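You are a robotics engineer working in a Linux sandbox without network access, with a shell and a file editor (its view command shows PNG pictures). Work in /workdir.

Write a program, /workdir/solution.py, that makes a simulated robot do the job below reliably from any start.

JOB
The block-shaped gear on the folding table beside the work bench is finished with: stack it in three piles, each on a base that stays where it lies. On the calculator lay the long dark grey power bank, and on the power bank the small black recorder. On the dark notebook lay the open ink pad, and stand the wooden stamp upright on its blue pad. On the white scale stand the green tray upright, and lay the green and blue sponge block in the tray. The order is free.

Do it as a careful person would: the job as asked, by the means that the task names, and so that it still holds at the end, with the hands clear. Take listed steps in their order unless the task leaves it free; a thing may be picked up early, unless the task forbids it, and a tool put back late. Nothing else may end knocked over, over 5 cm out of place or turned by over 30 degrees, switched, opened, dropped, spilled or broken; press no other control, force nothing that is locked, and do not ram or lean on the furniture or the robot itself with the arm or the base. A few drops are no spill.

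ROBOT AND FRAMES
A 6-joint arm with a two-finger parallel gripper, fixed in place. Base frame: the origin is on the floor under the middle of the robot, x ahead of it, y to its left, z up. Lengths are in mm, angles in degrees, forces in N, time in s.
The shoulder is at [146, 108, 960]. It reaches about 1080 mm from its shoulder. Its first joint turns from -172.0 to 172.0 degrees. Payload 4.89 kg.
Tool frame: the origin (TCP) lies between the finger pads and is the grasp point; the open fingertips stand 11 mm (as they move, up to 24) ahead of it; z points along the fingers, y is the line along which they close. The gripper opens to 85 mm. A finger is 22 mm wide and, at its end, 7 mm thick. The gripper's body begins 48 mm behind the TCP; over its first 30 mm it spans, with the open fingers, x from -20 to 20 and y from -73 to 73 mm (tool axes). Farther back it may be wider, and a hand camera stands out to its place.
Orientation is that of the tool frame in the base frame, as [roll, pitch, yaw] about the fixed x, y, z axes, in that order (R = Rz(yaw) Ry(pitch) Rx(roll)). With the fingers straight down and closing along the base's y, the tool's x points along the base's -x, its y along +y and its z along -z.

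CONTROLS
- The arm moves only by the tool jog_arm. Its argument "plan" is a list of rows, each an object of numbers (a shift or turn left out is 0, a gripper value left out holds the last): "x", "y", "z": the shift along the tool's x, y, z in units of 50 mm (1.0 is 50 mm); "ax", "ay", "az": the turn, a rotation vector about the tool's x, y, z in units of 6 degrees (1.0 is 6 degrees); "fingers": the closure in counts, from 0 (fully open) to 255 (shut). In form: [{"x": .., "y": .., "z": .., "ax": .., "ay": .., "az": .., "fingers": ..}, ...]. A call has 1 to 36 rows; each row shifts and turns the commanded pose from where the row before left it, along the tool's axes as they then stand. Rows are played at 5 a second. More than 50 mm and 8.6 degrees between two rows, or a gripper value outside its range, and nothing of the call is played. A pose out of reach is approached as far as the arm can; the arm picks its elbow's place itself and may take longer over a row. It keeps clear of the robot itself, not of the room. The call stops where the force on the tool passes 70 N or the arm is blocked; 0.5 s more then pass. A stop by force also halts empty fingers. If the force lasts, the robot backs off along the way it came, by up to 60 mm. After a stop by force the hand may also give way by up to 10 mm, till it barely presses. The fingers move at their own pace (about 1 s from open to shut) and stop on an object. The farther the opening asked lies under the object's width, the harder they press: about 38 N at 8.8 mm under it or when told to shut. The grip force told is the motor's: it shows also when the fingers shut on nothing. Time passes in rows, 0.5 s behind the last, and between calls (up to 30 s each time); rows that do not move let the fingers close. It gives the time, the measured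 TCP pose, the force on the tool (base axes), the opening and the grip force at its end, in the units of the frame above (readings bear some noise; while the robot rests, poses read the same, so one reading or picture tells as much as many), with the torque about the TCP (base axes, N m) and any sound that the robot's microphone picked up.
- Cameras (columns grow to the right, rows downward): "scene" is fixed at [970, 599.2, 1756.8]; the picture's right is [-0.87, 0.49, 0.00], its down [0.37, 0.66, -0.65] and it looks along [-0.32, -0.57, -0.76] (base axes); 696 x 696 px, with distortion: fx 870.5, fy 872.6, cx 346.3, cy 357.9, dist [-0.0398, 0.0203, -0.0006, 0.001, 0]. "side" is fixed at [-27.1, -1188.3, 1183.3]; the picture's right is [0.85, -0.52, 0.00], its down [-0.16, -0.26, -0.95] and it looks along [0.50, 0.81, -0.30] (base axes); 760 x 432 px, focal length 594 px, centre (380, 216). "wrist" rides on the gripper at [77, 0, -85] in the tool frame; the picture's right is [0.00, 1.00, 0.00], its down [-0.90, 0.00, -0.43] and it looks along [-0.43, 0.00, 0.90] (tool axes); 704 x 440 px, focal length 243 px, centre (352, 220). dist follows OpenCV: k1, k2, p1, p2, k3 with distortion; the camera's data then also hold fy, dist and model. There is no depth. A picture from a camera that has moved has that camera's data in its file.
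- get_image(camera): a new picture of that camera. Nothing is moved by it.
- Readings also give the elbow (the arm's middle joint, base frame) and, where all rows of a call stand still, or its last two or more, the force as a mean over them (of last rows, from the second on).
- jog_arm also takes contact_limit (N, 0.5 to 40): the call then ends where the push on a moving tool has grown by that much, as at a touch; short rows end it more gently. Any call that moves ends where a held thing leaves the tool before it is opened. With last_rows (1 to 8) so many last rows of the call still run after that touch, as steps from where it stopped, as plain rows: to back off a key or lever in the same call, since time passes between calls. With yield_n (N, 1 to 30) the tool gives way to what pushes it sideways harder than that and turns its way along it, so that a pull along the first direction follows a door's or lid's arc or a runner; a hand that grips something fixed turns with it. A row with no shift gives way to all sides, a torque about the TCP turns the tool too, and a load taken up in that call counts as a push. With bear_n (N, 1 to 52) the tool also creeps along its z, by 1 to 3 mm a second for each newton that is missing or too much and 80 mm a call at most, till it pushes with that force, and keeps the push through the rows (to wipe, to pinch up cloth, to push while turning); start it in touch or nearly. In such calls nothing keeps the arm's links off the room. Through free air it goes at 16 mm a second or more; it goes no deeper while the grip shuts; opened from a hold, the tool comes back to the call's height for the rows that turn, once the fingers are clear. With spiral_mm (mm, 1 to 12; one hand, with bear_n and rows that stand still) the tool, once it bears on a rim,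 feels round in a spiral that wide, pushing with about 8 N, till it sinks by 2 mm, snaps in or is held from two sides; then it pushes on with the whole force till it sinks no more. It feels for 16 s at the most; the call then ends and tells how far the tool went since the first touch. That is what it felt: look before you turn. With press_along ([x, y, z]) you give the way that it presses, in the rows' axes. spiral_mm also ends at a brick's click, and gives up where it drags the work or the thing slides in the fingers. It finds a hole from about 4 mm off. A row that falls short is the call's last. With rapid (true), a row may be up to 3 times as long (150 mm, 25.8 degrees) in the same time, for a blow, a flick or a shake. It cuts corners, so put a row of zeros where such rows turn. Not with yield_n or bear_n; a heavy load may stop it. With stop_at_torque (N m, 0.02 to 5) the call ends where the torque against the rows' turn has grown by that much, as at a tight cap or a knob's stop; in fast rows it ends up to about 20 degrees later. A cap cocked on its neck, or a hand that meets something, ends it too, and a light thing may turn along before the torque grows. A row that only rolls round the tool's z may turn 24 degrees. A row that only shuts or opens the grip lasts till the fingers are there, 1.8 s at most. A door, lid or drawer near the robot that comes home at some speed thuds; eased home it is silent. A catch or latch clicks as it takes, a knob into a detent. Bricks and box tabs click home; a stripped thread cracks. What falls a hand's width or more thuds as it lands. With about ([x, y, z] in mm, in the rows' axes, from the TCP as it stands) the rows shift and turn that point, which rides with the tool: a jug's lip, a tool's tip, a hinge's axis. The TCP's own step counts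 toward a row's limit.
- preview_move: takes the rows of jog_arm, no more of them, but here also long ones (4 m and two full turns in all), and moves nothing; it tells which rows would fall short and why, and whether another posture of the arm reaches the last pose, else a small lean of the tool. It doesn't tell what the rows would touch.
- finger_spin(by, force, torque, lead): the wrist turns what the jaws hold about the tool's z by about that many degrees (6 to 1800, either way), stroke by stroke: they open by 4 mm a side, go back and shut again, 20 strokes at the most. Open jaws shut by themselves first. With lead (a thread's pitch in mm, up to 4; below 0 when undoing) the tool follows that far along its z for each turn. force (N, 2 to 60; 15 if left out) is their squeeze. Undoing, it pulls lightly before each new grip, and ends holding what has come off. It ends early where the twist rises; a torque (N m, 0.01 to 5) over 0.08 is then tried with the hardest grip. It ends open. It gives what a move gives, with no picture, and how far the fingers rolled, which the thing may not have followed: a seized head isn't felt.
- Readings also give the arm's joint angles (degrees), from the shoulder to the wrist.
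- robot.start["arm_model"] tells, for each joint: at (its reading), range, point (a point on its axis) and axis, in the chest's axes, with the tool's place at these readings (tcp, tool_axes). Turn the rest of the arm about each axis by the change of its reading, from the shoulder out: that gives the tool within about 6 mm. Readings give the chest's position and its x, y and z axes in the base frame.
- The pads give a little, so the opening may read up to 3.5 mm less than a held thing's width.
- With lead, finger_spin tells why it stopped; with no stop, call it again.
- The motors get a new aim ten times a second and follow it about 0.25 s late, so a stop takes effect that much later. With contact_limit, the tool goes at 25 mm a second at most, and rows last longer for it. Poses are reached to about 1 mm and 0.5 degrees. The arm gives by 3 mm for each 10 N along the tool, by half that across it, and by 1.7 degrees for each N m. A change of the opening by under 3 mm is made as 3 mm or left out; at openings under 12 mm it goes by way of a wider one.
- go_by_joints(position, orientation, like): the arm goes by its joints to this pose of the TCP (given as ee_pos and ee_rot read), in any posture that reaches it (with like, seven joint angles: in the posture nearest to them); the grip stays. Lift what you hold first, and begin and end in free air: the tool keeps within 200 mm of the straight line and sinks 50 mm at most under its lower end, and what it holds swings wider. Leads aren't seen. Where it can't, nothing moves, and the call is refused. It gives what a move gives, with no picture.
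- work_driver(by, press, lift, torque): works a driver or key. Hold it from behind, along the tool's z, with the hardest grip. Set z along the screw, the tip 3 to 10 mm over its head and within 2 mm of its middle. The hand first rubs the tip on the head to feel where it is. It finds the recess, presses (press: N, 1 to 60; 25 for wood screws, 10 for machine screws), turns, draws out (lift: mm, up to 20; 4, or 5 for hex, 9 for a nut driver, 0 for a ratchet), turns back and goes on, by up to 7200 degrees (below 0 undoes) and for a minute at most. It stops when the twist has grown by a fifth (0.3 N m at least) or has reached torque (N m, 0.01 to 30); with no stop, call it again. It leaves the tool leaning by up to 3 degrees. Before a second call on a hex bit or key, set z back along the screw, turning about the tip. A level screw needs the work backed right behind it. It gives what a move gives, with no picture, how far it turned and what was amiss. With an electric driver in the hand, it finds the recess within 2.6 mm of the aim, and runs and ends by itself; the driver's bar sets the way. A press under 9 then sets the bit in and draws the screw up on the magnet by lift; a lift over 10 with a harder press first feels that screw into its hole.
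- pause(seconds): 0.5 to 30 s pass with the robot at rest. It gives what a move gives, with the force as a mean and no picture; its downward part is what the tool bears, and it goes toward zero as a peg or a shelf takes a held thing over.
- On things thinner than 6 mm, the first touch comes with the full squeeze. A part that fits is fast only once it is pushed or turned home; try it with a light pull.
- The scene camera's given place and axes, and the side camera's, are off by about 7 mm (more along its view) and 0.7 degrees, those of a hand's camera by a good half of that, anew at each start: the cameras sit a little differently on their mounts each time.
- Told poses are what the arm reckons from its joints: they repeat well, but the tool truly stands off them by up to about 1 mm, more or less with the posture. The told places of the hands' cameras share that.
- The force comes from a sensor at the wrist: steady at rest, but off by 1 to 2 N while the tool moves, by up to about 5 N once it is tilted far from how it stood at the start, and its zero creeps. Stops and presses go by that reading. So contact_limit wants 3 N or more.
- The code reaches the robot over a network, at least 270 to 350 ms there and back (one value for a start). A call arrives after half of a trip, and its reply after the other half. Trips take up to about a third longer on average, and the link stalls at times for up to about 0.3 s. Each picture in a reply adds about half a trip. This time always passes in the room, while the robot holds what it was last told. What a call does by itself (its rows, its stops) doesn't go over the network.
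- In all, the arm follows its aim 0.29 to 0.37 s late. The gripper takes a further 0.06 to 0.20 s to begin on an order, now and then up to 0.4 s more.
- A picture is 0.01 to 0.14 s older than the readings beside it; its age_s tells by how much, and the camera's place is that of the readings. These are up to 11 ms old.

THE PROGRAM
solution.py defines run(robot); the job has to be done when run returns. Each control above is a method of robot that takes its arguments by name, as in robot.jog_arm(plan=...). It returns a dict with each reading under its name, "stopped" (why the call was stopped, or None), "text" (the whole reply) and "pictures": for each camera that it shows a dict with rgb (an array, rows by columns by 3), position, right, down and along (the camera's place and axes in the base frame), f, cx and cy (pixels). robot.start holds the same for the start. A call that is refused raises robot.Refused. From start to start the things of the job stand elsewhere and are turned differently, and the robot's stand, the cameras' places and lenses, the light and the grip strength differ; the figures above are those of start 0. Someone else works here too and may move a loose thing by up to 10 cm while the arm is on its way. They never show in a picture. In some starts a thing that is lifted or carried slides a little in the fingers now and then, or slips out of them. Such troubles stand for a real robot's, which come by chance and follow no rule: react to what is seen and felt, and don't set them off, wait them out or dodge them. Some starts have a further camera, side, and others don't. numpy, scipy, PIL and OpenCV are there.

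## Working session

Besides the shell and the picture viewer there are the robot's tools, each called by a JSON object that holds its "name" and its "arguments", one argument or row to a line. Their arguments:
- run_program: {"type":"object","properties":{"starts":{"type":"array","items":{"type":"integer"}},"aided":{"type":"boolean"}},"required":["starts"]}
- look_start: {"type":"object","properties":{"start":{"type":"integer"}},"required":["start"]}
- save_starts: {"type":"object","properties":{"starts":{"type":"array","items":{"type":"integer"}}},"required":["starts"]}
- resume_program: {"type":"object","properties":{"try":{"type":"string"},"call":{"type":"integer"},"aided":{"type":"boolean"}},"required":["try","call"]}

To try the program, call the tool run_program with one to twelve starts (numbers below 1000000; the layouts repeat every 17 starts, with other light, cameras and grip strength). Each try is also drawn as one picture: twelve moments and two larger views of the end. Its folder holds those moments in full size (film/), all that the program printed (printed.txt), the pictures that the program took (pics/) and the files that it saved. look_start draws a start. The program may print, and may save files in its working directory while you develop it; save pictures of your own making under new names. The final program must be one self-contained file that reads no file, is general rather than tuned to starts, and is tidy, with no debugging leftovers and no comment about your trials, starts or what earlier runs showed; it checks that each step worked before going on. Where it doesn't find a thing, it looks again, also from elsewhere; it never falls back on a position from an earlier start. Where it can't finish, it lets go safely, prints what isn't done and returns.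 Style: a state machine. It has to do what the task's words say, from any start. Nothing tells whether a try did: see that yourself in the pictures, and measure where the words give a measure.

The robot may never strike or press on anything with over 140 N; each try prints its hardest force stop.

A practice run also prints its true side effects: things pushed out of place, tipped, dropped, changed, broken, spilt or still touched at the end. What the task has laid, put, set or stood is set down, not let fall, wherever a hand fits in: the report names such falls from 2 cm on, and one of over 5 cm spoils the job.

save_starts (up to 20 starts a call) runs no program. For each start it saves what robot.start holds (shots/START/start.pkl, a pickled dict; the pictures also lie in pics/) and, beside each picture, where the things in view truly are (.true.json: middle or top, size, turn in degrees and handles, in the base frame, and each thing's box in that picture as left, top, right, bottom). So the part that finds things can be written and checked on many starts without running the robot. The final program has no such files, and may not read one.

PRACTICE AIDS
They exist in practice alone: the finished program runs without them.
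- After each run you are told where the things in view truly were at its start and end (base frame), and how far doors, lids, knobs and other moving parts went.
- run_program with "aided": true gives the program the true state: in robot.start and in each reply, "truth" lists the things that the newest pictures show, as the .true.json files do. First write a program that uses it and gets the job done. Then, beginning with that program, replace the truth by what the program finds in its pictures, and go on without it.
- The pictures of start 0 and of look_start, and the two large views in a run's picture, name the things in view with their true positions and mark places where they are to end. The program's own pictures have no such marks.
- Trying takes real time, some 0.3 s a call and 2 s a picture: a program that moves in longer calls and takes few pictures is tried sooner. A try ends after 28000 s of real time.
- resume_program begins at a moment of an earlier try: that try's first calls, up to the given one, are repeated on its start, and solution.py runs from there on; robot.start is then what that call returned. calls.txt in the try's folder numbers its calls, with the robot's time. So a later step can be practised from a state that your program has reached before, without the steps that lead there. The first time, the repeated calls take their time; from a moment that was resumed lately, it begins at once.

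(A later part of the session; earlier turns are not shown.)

{"name": "run_program", "arguments": {
  "starts": [70,71,72,73,74,75,76,77],
  "aided": true
}}

```text
start 70: the program ran to its end; ended at 274 s after 141 calls; force stops 0; side effects: none; picture: runs/032_start70/film.png
truly, at the start (base frame, mm): power bank middle [576.0, -43.0, 714.0], turned 150.0 degrees; calculator middle [740.0, -100.0, 710.0], turned 0.0 degrees; small recorder middle [620.0, -219.0, 715.0], turned 180.0 degrees; ink pad middle [643.0, -524.0, 708.0], turned 77.0 degrees; notebook middle [950.0, 100.0, 706.0], turned -90.0 degrees; rubber stamp middle [584.0, 125.0, 734.0], turned -97.0 degrees; ink pad top [678.0, -532.0, 714.0], turned 77.0 degrees; green parts tray middle [750.0, -300.0, 717.0], turned -90.0 degrees; kitchen scale pan top [750.0, 138.0, 718.0], turned 0.0 degrees; sponge middle [628.0, -383.0, 716.0]; pass tray top [750.0, -300.0, 704.0], turned -90.0 degrees; power bank key middle [525.0, -81.0, 728.0], slid to -0.0 (shut 0.0, open 2.0); kitchen scale tare button middle [805.0, 34.0, 719.0], slid to -0.0 (shut 0.0, open 2.0); kitchen scale middle [750.0, 120.0, 709.0], turned 0.0 degrees
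truly, at the end (base frame, mm): power bank middle [738.0, -103.0, 730.0], turned 0.0 degrees; calculator middle [740.0, -100.0, 710.0], turned 0.0 degrees; small recorder middle [739.0, -117.0, 758.0], turned 180.0 degrees; ink pad middle [953.0, 99.0, 721.0], turned -90.0 degrees; notebook middle [950.0, 100.0, 706.0], turned -90.0 degrees; rubber stamp middle [918.0, 99.0, 761.0], turned -89.0 degrees; ink pad top [917.0, 99.0, 727.0], turned -90.0 degrees; green parts tray middle [750.0, 139.0, 735.0], turned -90.0 degrees; kitchen scale pan top [750.0, 138.0, 718.0], turned 0.0 degrees; sponge middle [750.0, 139.0, 738.0]; pass tray top [750.0, 139.0, 722.0], turned -90.0 degrees; power bank key middle [763.0, -45.0, 748.0], slid to -0.0 (shut 0.0, open 2.0); kitchen scale tare button middle [805.0, 34.0, 719.0], slid to -0.0 (shut 0.0, open 2.0); desk fan vanes middle [946.0, -256.0, 965.0], turned to -0.0 degrees (shut 0.0, open 180.0); desk fan middle [939.0, -215.0, 899.0], turned 10.0 degrees; kitchen scale middle [750.0, 120.0, 709.0], turned 0.0 degrees
truly, parts that move: power bank key slides from 0 (shut) to 2 (open) mm: -0 at the start, -0 to -0 on the way, -0 at the end; kitchen scale tare button slides from 0 (shut) to 2 (open) mm: -0 at the start, -0 to -0 on the way, -0 at the end; desk fan vanes turns from 0 (shut) to 180 (open) degrees: -0 at the start, -0 to -0 on the way, -0 at the end; desk fan speed dial turns from 0 (shut) to 120 (open) degrees: 0 at the start, 0 to 0 on the way, 0 at the end
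All three piles are stacked.
END {'power bank': 1, 'recorder': 1, 'sponge': 1, 'ink pad': 1, 'stamp': 1, 'tray': 1} {} [141, 42]

start 71: the program ran to its end; ended at 425 s after 201 calls; force stops 0; side effects: none; picture: runs/032_start71/film.png
truly, at the start (base frame, mm): power bank middle [540.0, -60.0, 714.0], turned 0.0 degrees; calculator middle [690.0, -150.0, 710.0], turned 0.0 degrees; small recorder middle [549.0, -246.0, 715.0], turned -124.0 degrees; ink pad middle [568.0, -568.0, 708.0], turned 108.0 degrees; notebook middle [900.0, 50.0, 706.0], turned -90.0 degrees; rubber stamp middle [538.0, 84.0, 734.0], turned -156.0 degrees; ink pad top [603.0, -557.0, 714.0], turned 108.0 degrees; green parts tray middle [700.0, -350.0, 717.0], turned -90.0 degrees; kitchen scale pan top [700.0, 88.0, 718.0], turned 0.0 degrees; sponge middle [542.0, -415.0, 716.0]; pass tray top [700.0, -350.0, 704.0], turned -90.0 degrees
truly, at the end (base frame, mm): power bank middle [690.0, -148.0, 730.0], turned 0.0 degrees; calculator middle [690.0, -150.0, 710.0], turned 0.0 degrees; small recorder middle [690.0, -162.0, 758.0], turned 180.0 degrees; ink pad middle [900.0, 45.0, 721.0], turned -180.0 degrees; notebook middle [900.0, 50.0, 706.0], turned -90.0 degrees; rubber stamp middle [902.0, 81.0, 761.0], turned -178.0 degrees; ink pad top [900.0, 81.0, 727.0], turned -180.0 degrees; green parts tray middle [700.0, 86.0, 735.0], turned -91.0 degrees; kitchen scale pan top [700.0, 88.0, 718.0], turned 0.0 degrees; sponge middle [700.0, 80.0, 738.0]; pass tray top [700.0, 86.0, 722.0], turned -91.0 degrees; kitchen scale tare button middle [755.0, -16.0, 719.0], slid to -0.0 (shut 0.0, open 2.0); kitchen scale middle [700.0, 70.0, 709.0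], turned 0.0 degrees; power bank key middle [714.0, -90.0, 748.0], slid to -0.0 (shut 0.0, open 2.0); desk fan middle [889.0, -265.0, 899.0], turned 10.0 degrees; desk fan vanes middle [896.0, -306.0, 965.0], turned to 0.0 degrees (shut 0.0, open 180.0)
truly, parts that move: desk fan vanes turns from 0 (shut) to 180 (open) degrees: -0 at the start, -0 to -0 on the way, 0 at the end; desk fan speed dial turns from 0 (shut) to 120 (open) degrees: 0 at the start, 0 to 0 on the way, 0 at the end; power bank key slides from 0 (shut) to 2 (open) mm: -0 at the start, -0 to -0 on the way, -0 at the end; kitchen scale tare button slides from 0 (shut) to 2 (open) mm: -0 at the start, -0 to -0 on the way, -0 at the end
The tray slipped from the fingers.
The tray is not yet in its place on the scale; trying again.
The tray slipped from the fingers.
The tray is not yet in its place on the scale; trying again.
The tray is not yet in its place on the scale; trying again.
All three piles are stacked.
END {'power bank': 1, 'recorder': 1, 'sponge': 1, 'ink pad': 1, 'stamp': 1, 'tray': 4} {} [201, 59]

start 72: the program ran to its end; ended at 299 s after 141 calls; force stops 0; side effects: none; picture: runs/032_start72/film.png
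truly, at the start (base frame, mm): power bank middle [511.0, -55.0, 714.0], turned -161.0 degrees; calculator middle [655.0, -120.0, 710.0], turned -12.0 degrees; small recorder middle [530.0, -220.0, 715.0], turned 173.0 degrees; ink pad middle [606.0, -542.0, 708.0], turned -131.0 degrees; notebook middle [904.0, 67.0, 706.0], turned 3.0 degrees; rubber stamp middle [487.0, 214.0, 734.0], turned -21.0 degrees; ink pad top [579.0, -518.0, 714.0], turned -131.0 degrees; green parts tray middle [700.0, -300.0, 717.0], turned -90.0 degrees; kitchen scale pan top [700.0, 138.0, 718.0], turned 0.0 degrees; sponge middle [547.0, -348.0, 716.0]; pass tray top [700.0, -300.0, 704.0], turned -90.0 degrees; kitchen scale middle [700.0, 120.0, 709.0], turned 0.0 degrees; kitchen scale tare button middle [755.0, 34.0, 719.0], slid to -0.0 (shut 0.0, open 2.0)
truly, at the end (base frame, mm): power bank middle [655.0, -121.0, 730.0], turned 168.0 degrees; calculator middle [655.0, -120.0, 710.0], turned -12.0 degrees; small recorder middle [658.0, -111.0, 760.0], turned 167.0 degrees; ink pad middle [892.0, 80.0, 721.0], turned -176.0 degrees; notebook middle [904.0, 67.0, 706.0], turned 3.0 degrees; rubber stamp middle [888.0, 116.0, 761.0], turned 4.0 degrees; ink pad top [890.0, 116.0, 727.0], turned -176.0 degrees; green parts tray middle [699.0, 140.0, 735.0], turned -90.0 degrees; kitchen scale pan top [700.0, 138.0, 718.0], turned 0.0 degrees; sponge middle [699.0, 141.0, 738.0]; pass tray top [699.0, 140.0, 722.0], turned -90.0 degrees; kitchen scale tare button middle [755.0, 34.0, 719.0], slid to -0.0 (shut 0.0, open 2.0); desk fan vanes middle [896.0, -256.0, 965.0], turned to -0.0 degrees (shut 0.0, open 180.0); desk fan middle [889.0, -215.0, 899.0], turned 10.0 degrees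; kitchen scale middle [700.0, 120.0, 709.0], turned 0.0 degrees; power bank key middle [618.0, -174.0, 741.0], slid to -0.0 (shut 0.0, open 2.0)
truly, parts that move: kitchen scale tare button slides from 0 (shut) to 2 (open) mm: -0 at the start, -0 to -0 on the way, -0 at the end; desk fan vanes turns from 0 (shut) to 180 (open) degrees: -0 at the start, -0 to -0 on the way, -0 at the end; power bank key slides from 0 (shut) to 2 (open) mm: -0 at the start, -0 to -0 on the way, -0 at the end; desk fan speed dial turns from 0 (shut) to 120 (open) degrees: 0 at the start, 0 to 0 on the way, 0 at the end
All three piles are stacked.
END {'power bank': 1, 'recorder': 1, 'sponge': 1, 'ink pad': 1, 'stamp': 1, 'tray': 1} {} [141, 42]

start 73: the program ran to its end; ended at 290 s after 145 calls; force stops 0; side effects: none; picture: runs/032_start73/film.png
truly, at the start (base frame, mm): power bank middle [538.0, 1.0, 714.0], turned -17.0 degrees; calculator middle [690.0, -100.0, 710.0], turned 0.0 degrees; small recorder middle [524.0, -176.0, 715.0], turned -99.0 degrees; ink pad middle [627.0, -611.0, 708.0], turned -88.0 degrees; notebook middle [918.0, 125.0, 706.0], turned -177.0 degrees; rubber stamp middle [501.0, 203.0, 734.0], turned 83.0 degrees; ink pad top [591.0, -612.0, 714.0], turned -88.0 degrees; green parts tray middle [700.0, -300.0, 717.0], turned -90.0 degrees; kitchen scale pan top [700.0, 138.0, 718.0], turned 0.0 degrees; sponge middle [600.0, -458.0, 716.0]; pass tray top [700.0, -300.0, 704.0], turned -90.0 degrees; power bank key middle [579.0, 50.0, 728.0], slid to -0.0 (shut 0.0, open 2.0); desk fan vanes middle [896.0, -256.0, 965.0], turned to -0.0 degrees (shut 0.0, open 180.0); kitchen scale tare button middle [755.0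, 34.0, 719.0], slid to -0.0 (shut 0.0, open 2.0); desk fan middle [889.0, -215.0, 899.0], turned 10.0 degrees; kitchen scale middle [700.0, 120.0, 709.0], turned 0.0 degrees
truly, at the end (base frame, mm): power bank middle [690.0, -99.0, 730.0], turned 0.0 degrees; calculator middle [690.0, -100.0, 710.0], turned 0.0 degrees; small recorder middle [690.0, -112.0, 758.0], turned 180.0 degrees; ink pad middle [916.0, 123.0, 721.0], turned -87.0 degrees; notebook middle [918.0, 125.0, 706.0], turned -177.0 degrees; rubber stamp middle [880.0, 125.0, 761.0], turned 93.0 degrees; ink pad top [880.0, 121.0, 727.0], turned -87.0 degrees; green parts tray middle [701.0, 138.0, 735.0], turned -90.0 degrees; kitchen scale pan top [700.0, 138.0, 718.0], turned 0.0 degrees; sponge middle [701.0, 139.0, 738.0]; pass tray top [701.0, 138.0, 722.0], turned -90.0 degrees; power bank key middle [716.0, -41.0, 748.0], slid to -0.0 (shut 0.0, open 2.0); kitchen scale tare button middle [755.0, 34.0, 719.0], slid to -0.0 (shut 0.0, open 2.0); desk fan vanes middle [896.0, -256.0, 965.0], turned to -0.0 degrees (shut 0.0, open 180.0); desk fan middle [889.0, -215.0, 899.0], turned 10.0 degrees; kitchen scale middle [700.0, 120.0, 709.0], turned 0.0 degrees
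truly, parts that move: power bank key slides from 0 (shut) to 2 (open) mm: -0 at the start, -0 to -0 on the way, -0 at the end; desk fan vanes turns from 0 (shut) to 180 (open) degrees: -0 at the start, -0 to -0 on the way, -0 at the end; kitchen scale tare button slides from 0 (shut) to 2 (open) mm: -0 at the start, -0 to -0 on the way, -0 at the end; desk fan speed dial turns from 0 (shut) to 120 (open) degrees: 0 at the start, 0 to 0 on the way, 0 at the end
All three piles are stacked.
END {'power bank': 1, 'recorder': 1, 'sponge': 1, 'ink pad': 1, 'stamp': 1, 'tray': 1} {} [145, 44]

start 74: the program ran to its end; ended at 277 s after 135 calls; force stops 0; side effects: none; picture: runs/032_start74/film.png
truly, at the start (base frame, mm): power bank middle [574.0, -20.0, 714.0], turned 19.0 degrees; calculator middle [740.0, -100.0, 710.0], turned 0.0 degrees; small recorder middle [605.0, -204.0, 715.0], turned -64.0 degrees; ink pad middle [675.0, -517.0, 708.0], turned -20.0 degrees; notebook middle [950.0, 100.0, 706.0], turned -90.0 degrees; rubber stamp middle [565.0, 202.0, 734.0], turned 59.0 degrees; ink pad top [663.0, -551.0, 714.0], turned -20.0 degrees; green parts tray middle [750.0, -300.0, 717.0], turned -90.0 degrees; kitchen scale pan top [750.0, 138.0, 718.0], turned 0.0 degrees; sponge middle [625.0, -353.0, 716.0]; pass tray top [750.0, -300.0, 704.0], turned -90.0 degrees; power bank key middle [579.0, 44.0, 728.0], slid to -0.0 (shut 0.0, open 2.0); kitchen scale middle [750.0, 120.0, 709.0], turned 0.0 degrees
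truly, at the end (base frame, mm): power bank middle [740.0, -99.0, 730.0], turned 1.0 degrees; calculator middle [740.0, -100.0, 710.0], turned 0.0 degrees; small recorder middle [741.0, -113.0, 758.0], turned 0.0 degrees; ink pad middle [953.0, 96.0, 721.0], turned -90.0 degrees; notebook middle [950.0, 100.0, 706.0], turned -90.0 degrees; rubber stamp middle [918.0, 97.0, 761.0], turned 90.0 degrees; ink pad top [917.0, 96.0, 727.0], turned -90.0 degrees; green parts tray middle [752.0, 138.0, 735.0], turned -90.0 degrees; kitchen scale pan top [750.0, 138.0, 718.0], turned 0.0 degrees; sponge middle [752.0, 139.0, 738.0]; pass tray top [752.0, 138.0, 722.0], turned -90.0 degrees; power bank key middle [765.0, -41.0, 748.0], slid to -0.0 (shut 0.0, open 2.0); kitchen scale tare button middle [805.0, 34.0, 719.0], slid to -0.0 (shut 0.0, open 2.0); desk fan vanes middle [946.0, -256.0, 965.0], turned to -0.0 degrees (shut 0.0, open 180.0); desk fan middle [939.0, -215.0, 899.0], turned 10.0 degrees; kitchen scale middle [750.0, 120.0, 709.0], turned 0.0 degrees
truly, parts that move: power bank key slides from 0 (shut) to 2 (open) mm: -0 at the start, -0 to -0 on the way, -0 at the end; desk fan vanes turns from 0 (shut) to 180 (open) degrees: -0 at the start, -0 to -0 on the way, -0 at the end; desk fan speed dial turns from 0 (shut) to 120 (open) degrees: 0 at the start, 0 to 0 on the way, 0 at the end; kitchen scale tare button slides from 0 (shut) to 2 (open) mm: -0 at the start, -0 to -0 on the way, -0 at the end
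All three piles are stacked.
END {'power bank': 1, 'recorder': 1, 'sponge': 1, 'ink pad': 1, 'stamp': 1, 'tray': 1} {} [135, 39]

start 75: the program ran to its end; ended at 293 s after 136 calls; force stops 0; side effects: none; picture: runs/032_start75/film.png
truly, at the start (base frame, mm): power bank middle [571.0, -23.0, 714.0], turned 14.0 degrees; calculator middle [740.0, -100.0, 710.0], turned 0.0 degrees; small recorder middle [600.0, -180.0, 715.0], turned -90.0 degrees; ink pad middle [686.0, -487.0, 708.0], turned 174.0 degrees; notebook middle [958.0, 106.0, 706.0], turned -91.0 degrees; rubber stamp middle [529.0, 178.0, 734.0], turned -118.0 degrees; ink pad top [690.0, -451.0, 714.0], turned 174.0 degrees; green parts tray middle [750.0, -300.0, 717.0], turned -90.0 degrees; kitchen scale pan top [750.0, 138.0, 718.0], turned 0.0 degrees; sponge middle [635.0, -283.0, 716.0]; pass tray top [750.0, -300.0, 704.0], turned -90.0 degrees; power bank key middle [581.0, 40.0, 728.0], slid to -0.0 (shut 0.0, open 2.0); kitchen scale middle [750.0, 120.0, 709.0], turned 0.0 degrees; kitchen scale tare button middle [805.0, 34.0, 719.0], slid to -0.0 (shut 0.0, open 2.0)
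truly, at the end (base frame, mm): power bank middle [740.0, -101.0, 730.0], turned 0.0 degrees; calculator middle [740.0, -100.0, 710.0], turned 0.0 degrees; small recorder middle [740.0, -115.0, 758.0], turned -179.0 degrees; ink pad middle [959.0, 102.0, 721.0], turned -91.0 degrees; notebook middle [958.0, 106.0, 706.0], turned -91.0 degrees; rubber stamp middle [924.0, 103.0, 761.0], turned -91.0 degrees; ink pad top [923.0, 103.0, 727.0], turned -91.0 degrees; green parts tray middle [751.0, 139.0, 735.0], turned -90.0 degrees; kitchen scale pan top [750.0, 138.0, 718.0], turned 0.0 degrees; sponge middle [751.0, 138.0, 738.0]; pass tray top [751.0, 139.0, 722.0], turned -90.0 degrees; power bank key middle [765.0, -43.0, 748.0], slid to -0.0 (shut 0.0, open 2.0); kitchen scale tare button middle [805.0, 34.0, 719.0], slid to -0.0 (shut 0.0, open 2.0); desk fan vanes middle [946.0, -256.0, 965.0], turned to -0.0 degrees (shut 0.0, open 180.0); desk fan middle [939.0, -215.0, 899.0], turned 10.0 degrees; kitchen scale middle [750.0, 120.0, 709.0], turned 0.0 degrees
truly, parts that move: power bank key slides from 0 (shut) to 2 (open) mm: -0 at the start, -0 to -0 on the way, -0 at the end; kitchen scale tare button slides from 0 (shut) to 2 (open) mm: -0 at the start, -0 to -0 on the way, -0 at the end; desk fan vanes turns from 0 (shut) to 180 (open) degrees: -0 at the start, -0 to -0 on the way, -0 at the end; desk fan speed dial turns from 0 (shut) to 120 (open) degrees: 0 at the start, 0 to 0 on the way, 0 at the end
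All three piles are stacked.
END {'power bank': 1, 'recorder': 1, 'sponge': 1, 'ink pad': 1, 'stamp': 1, 'tray': 1} {} [136, 40]

start 76: the program ran to its end; ended at 291 s after 140 calls; force stops 0; side effects: none; picture: runs/032_start76/film.png
truly, at the start (base frame, mm): power bank middle [590.0, -60.0, 714.0], turned 0.0 degrees; calculator middle [740.0, -150.0, 710.0], turned 0.0 degrees; small recorder middle [638.0, -271.0, 715.0], turned 4.0 degrees; ink pad middle [621.0, -574.0, 708.0], turned 107.0 degrees; notebook middle [942.0, 105.0, 706.0], turned -175.0 degrees; rubber stamp middle [555.0, 144.0, 734.0], turned -177.0 degrees; ink pad top [656.0, -564.0, 714.0], turned 107.0 degrees; green parts tray middle [750.0, -350.0, 717.0], turned -90.0 degrees; kitchen scale pan top [750.0, 88.0, 718.0], turned 0.0 degrees; sponge middle [604.0, -400.0, 716.0]; pass tray top [750.0, -350.0, 704.0], turned -90.0 degrees; power bank key middle [615.0, -1.0, 728.0], slid to -0.0 (shut 0.0, open 2.0); kitchen scale middle [750.0, 70.0, 709.0], turned 0.0 degrees
truly, at the end (base frame, mm): power bank middle [740.0, -150.0, 730.0], turned 0.0 degrees; calculator middle [740.0, -150.0, 710.0], turned 0.0 degrees; small recorder middle [740.0, -163.0, 758.0], turned 0.0 degrees; ink pad middle [941.0, 106.0, 721.0], turned -175.0 degrees; notebook middle [942.0, 105.0, 706.0], turned -175.0 degrees; rubber stamp middle [939.0, 142.0, 761.0], turned -175.0 degrees; ink pad top [938.0, 141.0, 727.0], turned -175.0 degrees; green parts tray middle [750.0, 89.0, 735.0], turned -90.0 degrees; kitchen scale pan top [750.0, 88.0, 718.0], turned 0.0 degrees; sponge middle [750.0, 88.0, 738.0]; pass tray top [750.0, 89.0, 722.0], turned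 -90.0 degrees; power bank key middle [765.0, -92.0, 748.0], slid to -0.0 (shut 0.0, open 2.0); kitchen scale tare button middle [805.0, -16.0, 719.0], slid to -0.0 (shut 0.0, open 2.0); kitchen scale middle [750.0, 70.0, 709.0], turned 0.0 degrees; desk fan vanes middle [946.0, -306.0, 965.0], turned to -0.0 degrees (shut 0.0, open 180.0); desk fan middle [939.0, -265.0, 899.0], turned 10.0 degrees
truly, parts that move: power bank key slides from 0 (shut) to 2 (open) mm: -0 at the start, -0 to -0 on the way, -0 at the end; desk fan vanes turns from 0 (shut) to 180 (open) degrees: -0 at the start, -0 to -0 on the way, -0 at the end; kitchen scale tare button slides from 0 (shut) to 2 (open) mm: -0 at the start, -0 to -0 on the way, -0 at the end; desk fan speed dial turns from 0 (shut) to 120 (open) degrees: 0 at the start, 0 to 0 on the way, 0 at the end
All three piles are stacked.
END {'power bank': 1, 'recorder': 1, 'sponge': 1, 'ink pad': 1, 'stamp': 1, 'tray': 1} {} [140, 42]

start 77: the program ran to its end; ended at 297 s after 140 calls; force stops 0; side effects: none; picture: runs/032_start77/film.png
truly, at the start (base frame, mm): power bank middle [540.0, -60.0, 714.0], turned 0.0 degrees; calculator middle [690.0, -150.0, 710.0], turned 0.0 degrees; small recorder middle [540.0, -210.0, 715.0], turned 141.0 degrees; ink pad middle [589.0, -572.0, 708.0], turned 58.0 degrees; notebook middle [900.0, 50.0, 706.0], turned -90.0 degrees; rubber stamp middle [479.0, 150.0, 734.0], turned -78.0 degrees; ink pad top [620.0, -591.0, 714.0], turned 58.0 degrees; green parts tray middle [700.0, -350.0, 717.0], turned -90.0 degrees; kitchen scale pan top [700.0, 88.0, 718.0], turned 0.0 degrees; sponge middle [550.0, -328.0, 716.0]; pass tray top [700.0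, -350.0, 704.0], turned -90.0 degrees
truly, at the end (base frame, mm): power bank middle [690.0, -154.0, 730.0], turned 0.0 degrees; calculator middle [690.0, -150.0, 710.0], turned 0.0 degrees; small recorder middle [692.0, -167.0, 758.0], turned 180.0 degrees; ink pad middle [902.0, 48.0, 721.0], turned -180.0 degrees; notebook middle [900.0, 50.0, 706.0], turned -90.0 degrees; rubber stamp middle [904.0, 84.0, 761.0], turned 2.0 degrees; ink pad top [902.0, 84.0, 727.0], turned -180.0 degrees; green parts tray middle [702.0, 90.0, 735.0], turned -90.0 degrees; kitchen scale pan top [700.0, 88.0, 718.0], turned 0.0 degrees; sponge middle [702.0, 92.0, 738.0]; pass tray top [702.0, 90.0, 722.0], turned -90.0 degrees; power bank key middle [715.0, -96.0, 747.0], slid to -0.0 (shut 0.0, open 2.0); kitchen scale tare button middle [755.0, -16.0, 719.0], slid to -0.0 (shut 0.0, open 2.0); desk fan vanes middle [896.0, -306.0, 965.0], turned to -0.0 degrees (shut 0.0, open 180.0); desk fan middle [889.0, -265.0, 899.0], turned 10.0 degrees; kitchen scale middle [700.0, 70.0, 709.0], turned 0.0 degrees
truly, parts that move: desk fan vanes turns from 0 (shut) to 180 (open) degrees: -0 at the start, -0 to -0 on the way, -0 at the end; desk fan speed dial turns from 0 (shut) to 120 (open) degrees: 0 at the start, 0 to 0 on the way, 0 at the end; power bank key slides from 0 (shut) to 2 (open) mm: -0 at the start, -0 to -0 on the way, -0 at the end; kitchen scale tare button slides from 0 (shut) to 2 (open) mm: -0 at the start, -0 to -0 on the way, -0 at the end
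All three piles are stacked.
END {'power bank': 1, 'recorder': 1, 'sponge': 1, 'ink pad': 1, 'stamp': 1, 'tray': 1} {} [140, 42]
```

```bash
cd /workdir; for s in 70 71 72 73 74 75 76 77; do echo == $s; grep -A11 ^WITHDRAW runs/032_start$s/out.txt | grep -E "^ +(recorder|stamp|sponge|tray|power|ink)" | awk '{print $1}' | tr '\n' ' '; echo; grep -A2 "^GRIP ink" runs/032_start$s/out.txt | grep jog; grep -A4 "^SET_DOWN ink" runs/032_start$s/out.txt | grep jog | head -3; done; bash dev/ev2.sh runs/032_start71 | tail -80
```

```text
== 70
stamp recorder sponge power ink power 
    #79 jog 1  69 [672.6, -542.6, 719.2] [-179.9, 0.0, 77.2] F [-0.4, 1.0, 2.1] w 76.0 36.1 t 152.6  
    #86 jog 21 {'contact_limit': 4}  [916.3, 109.3, 745.5] [-179.9, -0.1, -90.0] F [-0.6, 0.5, -0.3] w 72.4 33.3 t 169.8 stopped in row 6: the force on the tool changed by as much as was asked; the commanded pose now lies on the row's line, as far along as the tool got 
    #87 jog 1  0 [916.4, 109.4, 745.5] [-179.9, -0.1, -90.0] F [-0.4, -0.1, -0.3] w 85.2 0.0 t 171.3  
    #88 jog 1   [916.3, 109.3, 754.9] [-179.9, -0.1, -90.0] F [-0.3, 0.2, -0.8] w 85.2 0.0 t 172.5  
== 71
stamp recorder sponge power ink 
    #77 jog 1  69 [601.2, -558.5, 718.8] [-179.8, 0.0, 107.6] F [-0.7, 0.9, 0.4] w 75.9 27.7 t 166.9  
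    #83 jog 21 {'contact_limit': 4}  [900.9, 80.2, 740.8] [-179.5, -0.1, 180.0] F [-0.4, 0.1, 0.1] w 72.8 26.8 t 183.8 stopped in row 9: the force on the tool changed by as much as was asked; the commanded pose now lies on the row's line, as far along as the tool got 
    #84 jog 1  0 [901.0, 80.2, 741.0] [-180.0, 0.0, -180.0] F [0.5, 0.4, -0.3] w 85.0 0.0 t 185.3  
    #85 jog 2   [900.8, 80.3, 754.8] [-180.0, 0.0, -180.0] F [-0.6, 0.0, -1.2] w 85.0 0.1 t 186.8  
== 72
stamp recorder sponge tray power ink 
    #79 jog 1  69 [580.1, -519.5, 718.6] [-179.7, 0.1, -131.0] F [0.3, 0.5, -0.2] w 76.0 33.8 t 167.5  
    #86 jog 21 {'contact_limit': 4}  [889.7, 114.6, 731.4] [-179.7, 0.1, -176.4] F [-0.8, -0.1, 2.4] w 76.0 34.1 t 186.7 stopped in row 14: the force on the tool changed by as much as was asked; the commanded pose now lies on the row's line, as far along as the tool got 
    #87 jog 1  0 [889.7, 114.7, 731.4] [180.0, -0.3, -176.4] F [-0.1, 0.0, 0.0] w 85.1 0.1 t 188.3  
    #88 jog 3   [889.1, 115.0, 755.2] [180.0, -0.2, -176.4] F [-0.1, 0.5, -0.2] w 85.1 0.0 t 190.0  
== 73
stamp recorder power ink power recorder 
    #81 jog 1  69 [591.9, -611.9, 718.1] [179.8, -0.3, 91.5] F [-0.2, -0.1, 0.6] w 76.0 20.4 t 166.3  
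    #90 jog 21 {'contact_limit': 4}  [881.4, 122.0, 731.2] [179.8, 0.0, 92.5] F [0.0, -0.5, 0.0] w 76.0 20.8 t 187.3 stopped in row 14: the force on the tool changed by as much as was asked; the commanded pose now lies on the row's line, as far along as the tool got 
    #91 jog 1  0 [881.4, 122.0, 731.2] [179.9, 0.0, 92.5] F [0.0, -0.2, 0.2] w 85.2 0.1 t 188.6  
    #92 jog 3   [881.6, 122.0, 755.4] [179.8, 0.0, 92.5] F [0.4, 0.1, 0.5] w 85.2 0.1 t 190.2  
== 74
stamp recorder sponge power ink power 
    #73 jog 1  69 [662.7, -548.5, 718.8] [179.7, -0.1, 159.8] F [-0.6, 0.5, 2.2] w 75.9 35.7 t 154.7  
    #80 jog 21 {'contact_limit': 4}  [917.8, 96.7, 739.8] [179.4, 0.1, 90.0] F [-0.6, 0.3, 1.5] w 72.9 34.9 t 172.4 stopped in row 9: the force on the tool changed by as much as was asked; the commanded pose now lies on the row's line, as far along as the tool got 
    #81 jog 1  0 [917.0, 96.2, 739.6] [-180.0, 0.0, 90.0] F [-0.1, 0.0, 0.3] w 85.1 0.1 t 173.9  
    #82 jog 2   [916.7, 96.9, 755.1] [179.9, 0.0, 90.0] F [0.2, 0.1, -0.6] w 85.1 0.0 t 175.4  
== 75
stamp recorder sponge power ink power 
    #73 jog 1  69 [689.7, -453.8, 719.0] [-179.8, 0.0, 174.2] F [-0.6, 0.3, 1.0] w 75.9 41.0 t 166.7  
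    #79 jog 21 {'contact_limit': 4}  [925.0, 102.7, 731.8] [-179.7, 0.0, -91.0] F [0.0, 0.0, 0.7] w 75.9 40.7 t 184.1 stopped in row 14: the force on the tool changed by as much as was asked; the commanded pose now lies on the row's line, as far along as the tool got 
    #80 jog 1  0 [925.0, 102.7, 731.8] [-179.7, 0.0, -91.0] F [-0.3, 0.3, 0.3] w 84.9 0.0 t 185.7  
    #81 jog 3   [925.0, 102.6, 754.9] [-179.7, 0.0, -91.0] F [0.7, -0.5, 0.3] w 84.9 0.1 t 187.3  
== 76
stamp recorder sponge tray power ink 
    #77 jog 1  69 [653.9, -563.8, 718.8] [-179.7, 0.1, 106.6] F [-0.3, 0.9, 3.4] w 76.0 33.4 t 166.3  
    #83 jog 21 {'contact_limit': 4}  [937.3, 138.8, 732.1] [-179.6, 0.1, -175.5] F [0.1, -0.4, 0.7] w 76.0 33.5 t 184.4 stopped in row 13: the force on the tool changed by as much as was asked; the commanded pose now lies on the row's line, as far along as the tool got 
    #84 jog 1  0 [937.3, 138.8, 732.0] [-179.6, 0.0, -175.5] F [-0.1, -0.4, -0.1] w 85.2 0.1 t 185.7  
    #85 jog 3   [937.5, 139.0, 755.5] [-179.6, 0.1, -175.5] F [-0.5, -0.1, -0.4] w 85.2 0.0 t 187.3  
== 77
stamp recorder power ink power recorder 
    #77 jog 1  69 [619.5, -588.9, 718.9] [-179.7, -0.3, 57.9] F [1.0, -0.6, 0.8] w 75.8 38.8 t 163.8  
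    #84 jog 21 {'contact_limit': 4}  [900.7, 82.6, 731.6] [-179.8, -0.2, -179.7] F [0.8, -0.5, 1.2] w 75.8 38.4 t 182.9 stopped in row 14: the force on the tool changed by as much as was asked; the commanded pose now lies on the row's line, as far along as the tool got 
    #85 jog 1  0 [900.7, 82.6, 731.6] [-179.8, -0.2, -179.7] F [0.8, -0.7, 0.9] w 85.1 0.0 t 184.3  
    #86 jog 3   [900.5, 82.7, 755.4] [-179.8, -0.2, -179.7] F [1.6, -0.5, -0.2] w 85.1 0.0 t 185.9  
== runs/032_start71
[CARRY tray] slip [604.1, -391.2, 763.7]
  p35 tray True 2 0.77 at [687, -343, 700.0] tilt 0 err [0.3, -1.3, 0.5] yaw -0.2 tt 0
  p37 sponge True 2 0.52 at [687, -343, 704.0] tilt 0 err [0.3, -1.5, -0.5] yaw nan tt None
  p38 sponge True 3 0.50 at [688, -342, 704.0] tilt 0 err [0.8, -1.3, -0.5] yaw nan tt None
[CARRY tray] slip [670.0, -411.6, 763.7]
  p42 tray True 2 0.78 at [688, -342, 700.0] tilt 0 err [0.8, -1.8, 0.5] yaw -0.0 tt 0
  p44 sponge True 2 0.49 at [688, -341, 704.0] tilt 0 err [0.6, -1.1, -0.5] yaw nan tt None
  p45 sponge True 3 0.48 at [688, -341, 704.0] tilt 0 err [1.1, -0.9, -0.5] yaw nan tt None
```

```bash
cd /workdir; awk '/^APPROACH tray/{f=1} f' runs/032_start71/out.txt | cut -c1-210 | grep -v "^         " | head -150
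```

```text
APPROACH tray scale cpu 28
       taking tray ([-69.2, 0.0, 42.3], [700.0, -420.7, 742.3, -0.3, 10.0, -0.1], 16)
    #109 jog 14   [700.2, -426.4, 813.3] [169.7, -0.1, 179.6] F [-0.5, -0.2, -0.9] w 84.7 0.1 t 233.7  
    #110 jog 4 {'contact_limit': 8}  [700.2, -426.4, 777.4] [170.2, -0.2, 179.7] F [0.1, -0.8, -0.1] w 84.7 0.1 t 237.1  
    #111 picture 32
       * tray 0.75/0.91   at [701.0, -350.0, 700.0] tilt 0 err [0.7, -0.4, 0.5] yaw -0.4 truetilt 0 from 193
       taking tray ([-69.2, 0.0, 42.3], [700.2, -419.7, 742.3, -0.4, 10.0, -0.1], 16)
    #112 jog 1  207 [700.2, -426.4, 777.4] [170.2, -0.2, 179.7] F [0.1, -0.8, -0.2] w 16.4 0.1 t 240.2  
    #113 jog 1   [700.1, -426.5, 776.2] [170.3, 0.4, 179.7] F [-0.5, -0.8, -0.6] w 16.4 0.0 t 241.5  
REACH tray scale cpu 29
    #114 jog 10 {'contact_limit': 6}  [700.7, -419.1, 742.4] [169.7, -0.1, 179.7] F [-0.5, -0.6, -0.6] w 16.1 0.1 t 244.6  
    #115 picture 33
       * tray 0.67/0.79 0.67/0.79  at [701.0, -350.0, 700.0] tilt 0 err [0.9, -0.3, 0.5] yaw -0.4 truetilt 0 from 163
GRIP tray scale cpu 29
    #116 jog 1  255 [700.6, -419.3, 742.4] [169.7, -0.1, 179.7] F [-0.5, -0.7, -0.6] w 2.8 23.0 t 247.0  
CARRY tray scale cpu 29
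    #117 jog 3   [700.8, -419.4, 762.8] [169.7, -0.1, 179.7] F [-0.1, -0.7, -1.3] w 2.8 23.6 t 249.1  
    #118 jog 21   [604.1, -391.2, 763.7] [169.8, 0.1, 179.6] F [0.0, -1.2, -1.4] w 0.0 21.1 t 250.9 stopped in row 5: the held thing left the tool; the commanded pose is now the measured one 
RELEASE tray scale cpu 29
    #119 jog 1  177 [604.0, -391.1, 763.7] [169.7, -0.1, 179.6] F [0.0, -1.2, -1.5] w 25.9 0.1 t 252.8  
    #120 jog 2   [604.2, -393.6, 777.1] [169.7, -0.1, 179.6] F [-0.3, 0.2, -1.7] w 25.9 0.2 t 254.3  
LOCATE tray scale cpu 29
    #121 jog 2   [604.1, -393.7, 822.6] [169.7, -0.1, 179.6] F [-0.2, -0.5, -0.4] w 25.9 0.0 t 255.8  
    #122 jog 3   [633.1, -313.5, 867.8] [-179.7, -0.2, -165.1] F [-0.3, -0.3, -0.3] w 25.9 0.2 t 257.5  
    #123 jog 1  0 [633.2, -313.6, 867.7] [-179.8, -0.2, -165.1] F [-0.8, -0.3, -0.2] w 84.7 0.0 t 259.5  
    CHANGE green parts tray [700.0, -350.0, 717.0] -> [687.0, -342.0, 717.0] 0
    CHANGE sponge [700.0, -349.0, 720.0] -> [687.0, -341.0, 720.0] None
    #124 picture 34
       find tray True 1 0.79  at [687.0, -342.0, 700.0] tilt 0 err [-0.1, -0.1, 0.5] yaw -0.2 truetilt 0
    #125 jog 16   [686.5, -412.1, 884.9] [179.5, -15.2, 90.4] F [-0.7, 0.1, -0.7] w 84.7 0.1 t 264.8  
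    #126 picture 35
       * tray 0.79/1.00   at [687.0, -344.0, 700.0] tilt 0 err [0.5, -1.8, 0.5] yaw -0.2 truetilt 0 from 278
       find tray True 2 0.77  at [687.0, -343.0, 700.0] tilt 0 err [0.3, -1.3, 0.5] yaw -0.2 truetilt 0
LOCATE sponge scale cpu 30
    #127 jog 3   [669.4, -407.4, 865.0] [-179.9, -14.9, 74.6] F [-0.5, -0.9, -0.7] w 84.7 0.1 t 267.5  
    #128 picture 36
       find sponge True 1 0.48  at [687.0, -343.0, 704.0] tilt 0 err [-0.3, -1.6, -0.5] yaw nan truetilt None
    #129 jog 12   [666.0, -331.1, 899.0] [180.0, 14.9, 150.2] F [-0.7, 0.1, -0.5] w 84.7 0.1 t 272.9  
    #130 picture 37
       * sponge 0.55/1.00 0.55/1.00  at [688.0, -342.0, 704.0] tilt 0 err [1.5, -1.3, -0.5] yaw nan truetilt None from 278
       find sponge True 2 0.52  at [687.0, -343.0, 704.0] tilt 0 err [0.3, -1.5, -0.5] yaw nan truetilt None
    #131 jog 6   [687.0, -377.2, 854.4] [164.6, 14.7, 178.2] F [-0.8, -1.3, -1.6] w 84.7 0.1 t 277.7  
    #132 picture 38
       * sponge 0.48/1.00 0.48/1.00  at [688.0, -340.0, 704.0] tilt 0 err [1.3, 1.3, -0.5] yaw nan truetilt None from 233
       find sponge True 3 0.50  at [688.0, -342.0, 704.0] tilt 0 err [0.8, -1.3, -0.5] yaw nan truetilt None
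APPROACH tray scale cpu 37
       taking tray ([69.2, -0.0, 42.3], [685.1, -410.8, 742.3, -2.4, 10.0, -0.4], 16)
    #133 jog 3   [684.8, -416.7, 816.8] [169.9, 0.0, 177.4] F [-0.6, -0.3, -0.8] w 84.7 0.1 t 283.3  
    #134 jog 4 {'contact_limit': 8}  [684.9, -416.9, 776.3] [170.0, 0.0, 177.4] F [-0.5, -1.0, 0.0] w 84.7 0.0 t 286.0  
    #135 picture 39
       * tray 0.77/0.91   at [688.0, -342.0, 700.0] tilt 0 err [1.0, -0.5, 0.5] yaw -0.4 truetilt 0 from 192
       taking tray ([69.2, -15.0, 42.3], [670.0, -411.0, 742.3, -2.4, 10.0, -0.4], 16)
    #136 jog 1  207 [684.9, -416.9, 776.6] [170.0, 0.0, 177.4] F [-0.5, -0.8, 0.0] w 15.7 0.0 t 289.2  
    #137 jog 2   [669.7, -417.6, 777.2] [170.0, 0.0, 177.9] F [-0.1, -0.2, -0.4] w 15.7 0.1 t 290.9  
REACH tray scale cpu 38
    #138 jog 11 {'contact_limit': 6}  [670.2, -411.7, 742.1] [170.0, 0.0, 177.4] F [-0.8, -1.0, -0.3] w 15.7 0.1 t 294.1  
    #139 picture 40
       * tray 0.70/0.74 0.70/0.75  at [688.0, -343.0, 700.0] tilt 0 err [0.9, -0.8, 0.5] yaw -0.4 truetilt 0 from 171
GRIP tray scale cpu 38
    #140 jog 1  255 [670.2, -411.8, 742.1] [170.0, 0.0, 177.4] F [-0.9, -0.9, -0.3] w 2.8 23.3 t 296.4  
CARRY tray scale cpu 38
    #141 jog 3   [670.0, -411.6, 763.7] [170.0, 0.0, 177.4] F [-0.5, -0.1, -0.8] w 0.0 22.3 t 298.6 stopped in row 3: the held thing left the tool; the commanded pose is now the measured one 
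RELEASE tray scale cpu 38
    #142 jog 1  177 [670.0, -411.6, 763.6] [170.0, 0.0, 177.4] F [-0.7, -0.2, -0.6] w 25.9 0.1 t 300.4  
    #143 jog 2   [669.7, -414.5, 777.1] [170.0, 0.0, 177.4] F [-0.6, -0.9, -1.2] w 25.9 0.1 t 301.9  
LOCATE tray scale cpu 38
    #144 jog 2   [669.6, -414.6, 822.9] [170.0, 0.0, 177.4] F [-0.4, -0.6, -1.1] w 25.9 0.0 t 303.4  
    #145 jog 15   [670.9, -407.8, 854.7] [180.0, -15.2, 75.0] F [-0.6, -1.0, -1.4] w 25.9 0.1 t 307.4  
    #146 jog 1  0 [670.9, -408.1, 854.6] [180.0, -15.2, 75.1] F [-0.8, -0.9, -1.3] w 84.7 0.0 t 309.4  
    #147 picture 41
       find tray True 1 0.80  at [687.0, -342.0, 700.0] tilt 0 err [0.3, -2.1, 0.5] yaw 0.1 truetilt 0
    #148 jog 12   [667.3, -330.6, 897.0] [-179.8, 15.2, 150.0] F [-1.1, -0.4, -0.3] w 84.7 0.1 t 313.9  
    #149 picture 42
       * tray 0.80/1.00   at [689.0, -341.0, 700.0] tilt 0 err [1.6, -1.1, 0.5] yaw 0.2 truetilt 0 from 278
       find tray True 2 0.78  at [688.0, -342.0, 700.0] tilt 0 err [0.8, -1.8, 0.5] yaw -0.0 truetilt 0
LOCATE sponge scale cpu 39
    #150 jog 12   [670.5, -406.8, 858.1] [-179.9, -15.1, 75.0] F [-0.7, -0.7, -0.7] w 84.7 0.0 t 318.4  
    #151 picture 43
       find sponge True 1 0.48  at [687.0, -341.0, 704.0] tilt 0 err [-0.0, -1.2, -0.5] yaw nan truetilt None
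    #152 jog 12   [666.8, -329.8, 900.0] [179.9, 14.9, 149.8] F [0.1, -0.2, -0.8] w 84.7 0.1 t 323.4  
    #153 picture 44
       * sponge 0.49/1.00 0.50/1.00  at [689.0, -341.0, 704.0] tilt 0 err [1.9, -0.7, -0.5] yaw nan truetilt None from 279
       find sponge True 2 0.49  at [688.0, -341.0, 704.0] tilt 0 err [0.6, -1.1, -0.5] yaw nan truetilt None
    #154 jog 6   [687.2, -376.2, 854.5] [164.6, 14.9, 178.1] F [-0.5, -1.7, -1.5] w 84.7 0.1 t 328.8  
    #155 picture 45
       * sponge 0.48/1.00 0.48/1.00  at [689.0, -338.0, 704.0] tilt 0 err [1.9, 1.6, -0.5] yaw nan truetilt None from 233
       find sponge True 3 0.48  at [688.0, -341.0, 704.0] tilt 0 err [1.1, -0.9, -0.5] yaw nan truetilt None
APPROACH tray scale cpu 46
       taking tray ([69.1, 19.8, 41.7], [672.4, -270.1, 741.7, -1.7, -10.5, -14.5], 16)
    #156 jog 4   [672.8, -263.6, 817.9] [-169.3, 14.9, 179.9] F [-0.3, 0.4, -0.4] w 84.7 0.1 t 334.0  
    #157 jog 4 {'contact_limit': 8}  [672.9, -263.5, 777.8] [-170.1, 14.4, 179.7] F [-0.6, 0.3, -0.4] w 84.7 0.0 t 336.6  
    #158 picture 46
       * tray 0.64/0.91 0.64/0.91  at [688.0, -340.0, 700.0] tilt 0 err [1.0, 0.5, 0.5] yaw 0.2 truetilt 0 from 195
       taking tray ([-0.0, 54.2, 42.3], [633.8, -336.8, 742.3, -92.8, -0.5, -10.0], 16)
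    #159 jog 2   [672.4, -263.4, 817.3] [-170.0, 14.5, 179.7] F [-0.9, 0.0, -0.7] w 84.7 0.0 t 339.0  
    #160 jog 14   [626.9, -336.4, 815.0] [169.9, 0.2, 86.8] F [-0.1, 0.2, -0.4] w 84.7 0.1 t 342.8  
    #161 jog 4 {'contact_limit': 8}  [628.0, -337.2, 776.5] [169.9, 0.2, 87.5] F [-0.5, -0.1, 0.2] w 84.7 0.2 t 345.4  
    #162 picture 47
       * tray 0.77/0.91   at [688.0, -342.0, 700.0] tilt 0 err [0.5, -1.8, 0.5] yaw 0.1 truetilt 0 from 186
       taking tray ([-69.2, 0.0, 42.3], [684.0, -411.0, 742.3, -2.9, 10.0, -0.5], 16)
    #163 jog 2   [627.5, -336.8, 814.6] [169.9, 0.2, 87.4] F [-0.7, -0.2, -1.4] w 84.7 0.0 t 347.7  
    #164 jog 13   [684.2, -417.1, 813.8] [169.8, 0.1, 176.9] F [-0.6, -0.6, -1.4] w 84.7 0.1 t 351.4  
    #165 jog 4 {'contact_limit': 8}  [683.2, -416.9, 776.8] [169.9, 0.0, 176.8] F [0.0, -1.1, -0.2] w 84.7 0.0 t 353.9  
    #166 picture 48
       * tray 0.76/0.91   at [688.0, -341.0, 700.0] tilt 0 err [1.2, -0.8, 0.5] yaw -0.0 truetilt 0 from 193
       taking tray ([68.3, 3.5, 37.0], [688.3, -272.5, 737.0, -1.7, -10.6, -14.5], 16)
    #167 jog 2   [683.2, -417.1, 815.1] [169.9, -0.2, 177.1] F [-0.2, -0.7, -0.6] w 84.7 0.1 t 356.2  
    #168 jog 4   [688.3, -264.8, 816.6] [-169.5, 14.8, 179.8] F [-0.7, -0.2, 0.4] w 84.7 0.1 t 358.0  
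    #169 jog 4 {'contact_limit': 8}  [689.3, -265.4, 778.2] [-169.6, 14.8, 179.8] F [-0.2, -0.2, -0.2] w 84.7 0.0 t 360.6  
    #170 picture 49
       * tray 0.68/0.94 0.68/0.94  at [688.0, -340.0, 700.0] tilt 0 err [1.2, 0.4, 0.5] yaw 0.1 truetilt 0 from 186
APPROACH tray scale cpu 47
       taking tray ([68.3, 3.5, 37.0], [688.1, -271.2, 737.0, -1.6, -10.5, -14.6], 16)
    #171 jog 2   [689.2, -265.2, 817.0] [-169.6, 14.8, 179.8] F [0.1, 0.6, -1.0] w 84.7 0.1 t 362.9  
    #172 jog 1   [688.6, -264.1, 816.8] [-169.6, 14.8, 179.8] F [-0.4, 0.1, -0.1] w 84.7 0.0 t 364.2  
    #173 jog 4 {'contact_limit': 8}  [688.5, -264.6, 778.5] [-169.6, 14.8, 179.8] F [0.2, 0.4, 0.4] w 84.7 0.1 t 366.8  
    #174 picture 50
       * tray 0.68/0.94 0.68/0.94  at [688.0, -340.0, 700.0] tilt 0 err [1.1, 0.5, 0.5] yaw -0.0 truetilt 0 from 187
       taking tray ([68.3, 3.5, 37.0], [688.1, -271.1, 737.0, -1.7, -10.5, -14.5], 16)
    #175 jog 1  207 [688.4, -264.6, 778.4] [-169.6, 14.8, 179.8] F [0.0, 0.3, 0.2] w 16.4 0.1 t 369.6  
    #176 jog 1   [688.7, -263.8, 777.5] [-169.6, 14.8, 179.8] F [-0.7, 0.4, 0.3] w 16.4 0.1 t 370.9  
REACH tray scale cpu 48
    #177 jog 12 {'contact_limit': 6}  [687.2, -270.6, 737.9] [-169.6, 14.8, 179.3] F [-0.2, 0.6, 0.5] w 16.4 0.0 t 374.4  
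    #178 picture 51
       * tray 0.50/0.78 0.51/0.81  at [687.0, -338.0, 700.0] tilt 0 err [0.2, 2.4, 0.5] yaw 1.5 truetilt 0 from 157
GRIP tray scale cpu 49
    #179 jog 1  255 [687.3, -270.7, 737.0] [-169.6, 14.7, 179.3] F [-0.7, 0.2, 0.4] w 2.8 22.2 t 378.0  
CARRY tray scale cpu 49
    #180 jog 3   [687.3, -270.7, 764.0] [-169.6, 14.8, 179.2] F [-0.1, 0.0, -0.9] w 2.8 22.6 t 380.1  
    #181 jog 21   [599.3, 89.9, 782.8] [-170.0, 14.4, -178.4] F [-0.6, -0.1, -1.1] w 2.8 22.6 t 385.3  
    #182 picture 52
      held tray at [601.0, 22.0, 745.0] tilt 0 err [0.5, 0.7, -0.1] yaw 0.0 truetilt 0
      held sponge at [602.0, 18.0, 749.0] tilt 0 err [1.1, -2.1, -1.1] yaw nan truetilt None
    #183 jog 6   [698.3, 154.4, 781.9] [-169.8, 14.9, -178.0] F [-0.9, -0.1, -1.1] w 2.8 22.4 t 388.5  
    #184 picture 53
      held tray at [701.0, 86.0, 745.0] tilt 0 err [0.1, 0.1, 0.3] yaw 0.4 truetilt 0
      held sponge at [702.0, 82.0, 749.0] tilt 0 err [1.6, -2.6, -0.7] yaw nan truetilt None
SET_DOWN tray scale cpu 50
    #185 jog 28 {'contact_limit': 4}  [697.6, 154.8, 755.0] [-169.8, 14.9, -178.0] F [0.3, 0.2, 1.0] w 2.8 22.6 t 393.6 stopped in row 18: the force on the tool changed by as much as was asked; the commanded po
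RELEASE tray scale cpu 50
    #186 jog 1  177 [697.5, 154.8, 755.0] [-169.8, 14.9, -178.0] F [-0.1, 0.4, 0.2] w 25.9 0.0 t 395.2  
    #187 jog 5   [698.0, 160.9, 796.2] [-169.8, 14.9, -178.0] F [-0.5, 0.2, -0.6] w 25.9 0.2 t 397.3  
LOCATE tray scale cpu 50
    #188 jog 2   [697.9, 161.8, 822.0] [-169.8, 14.9, -178.0] F [0.0, -0.1, 0.0] w 25.9 0.1 t 398.8  
    #189 jog 4   [729.2, 78.5, 886.9] [180.0, 0.2, 164.9] F [-0.1, 0.1, -0.4] w 25.9 0.1 t 400.6  
    #190 jog 1  0 [729.0, 78.3, 886.7] [180.0, 0.3, 164.9] F [-0.1, 0.6, -0.3] w 85.0 0.1 t 402.6  
    CHANGE green parts tray [701.0, 86.0, 762.0] -> [700.0, 86.0, 735.0] 0
    CHANGE sponge [700.0, 85.0, 765.0] -> [700.0, 80.0, 738.0] None
    #191 picture 54
       * tray 0.74/1.00   at [702.0, 86.0, 718.0] tilt 0 err [1.5, -0.4, 0.5] yaw 0.2 truetilt 0 from 249
```

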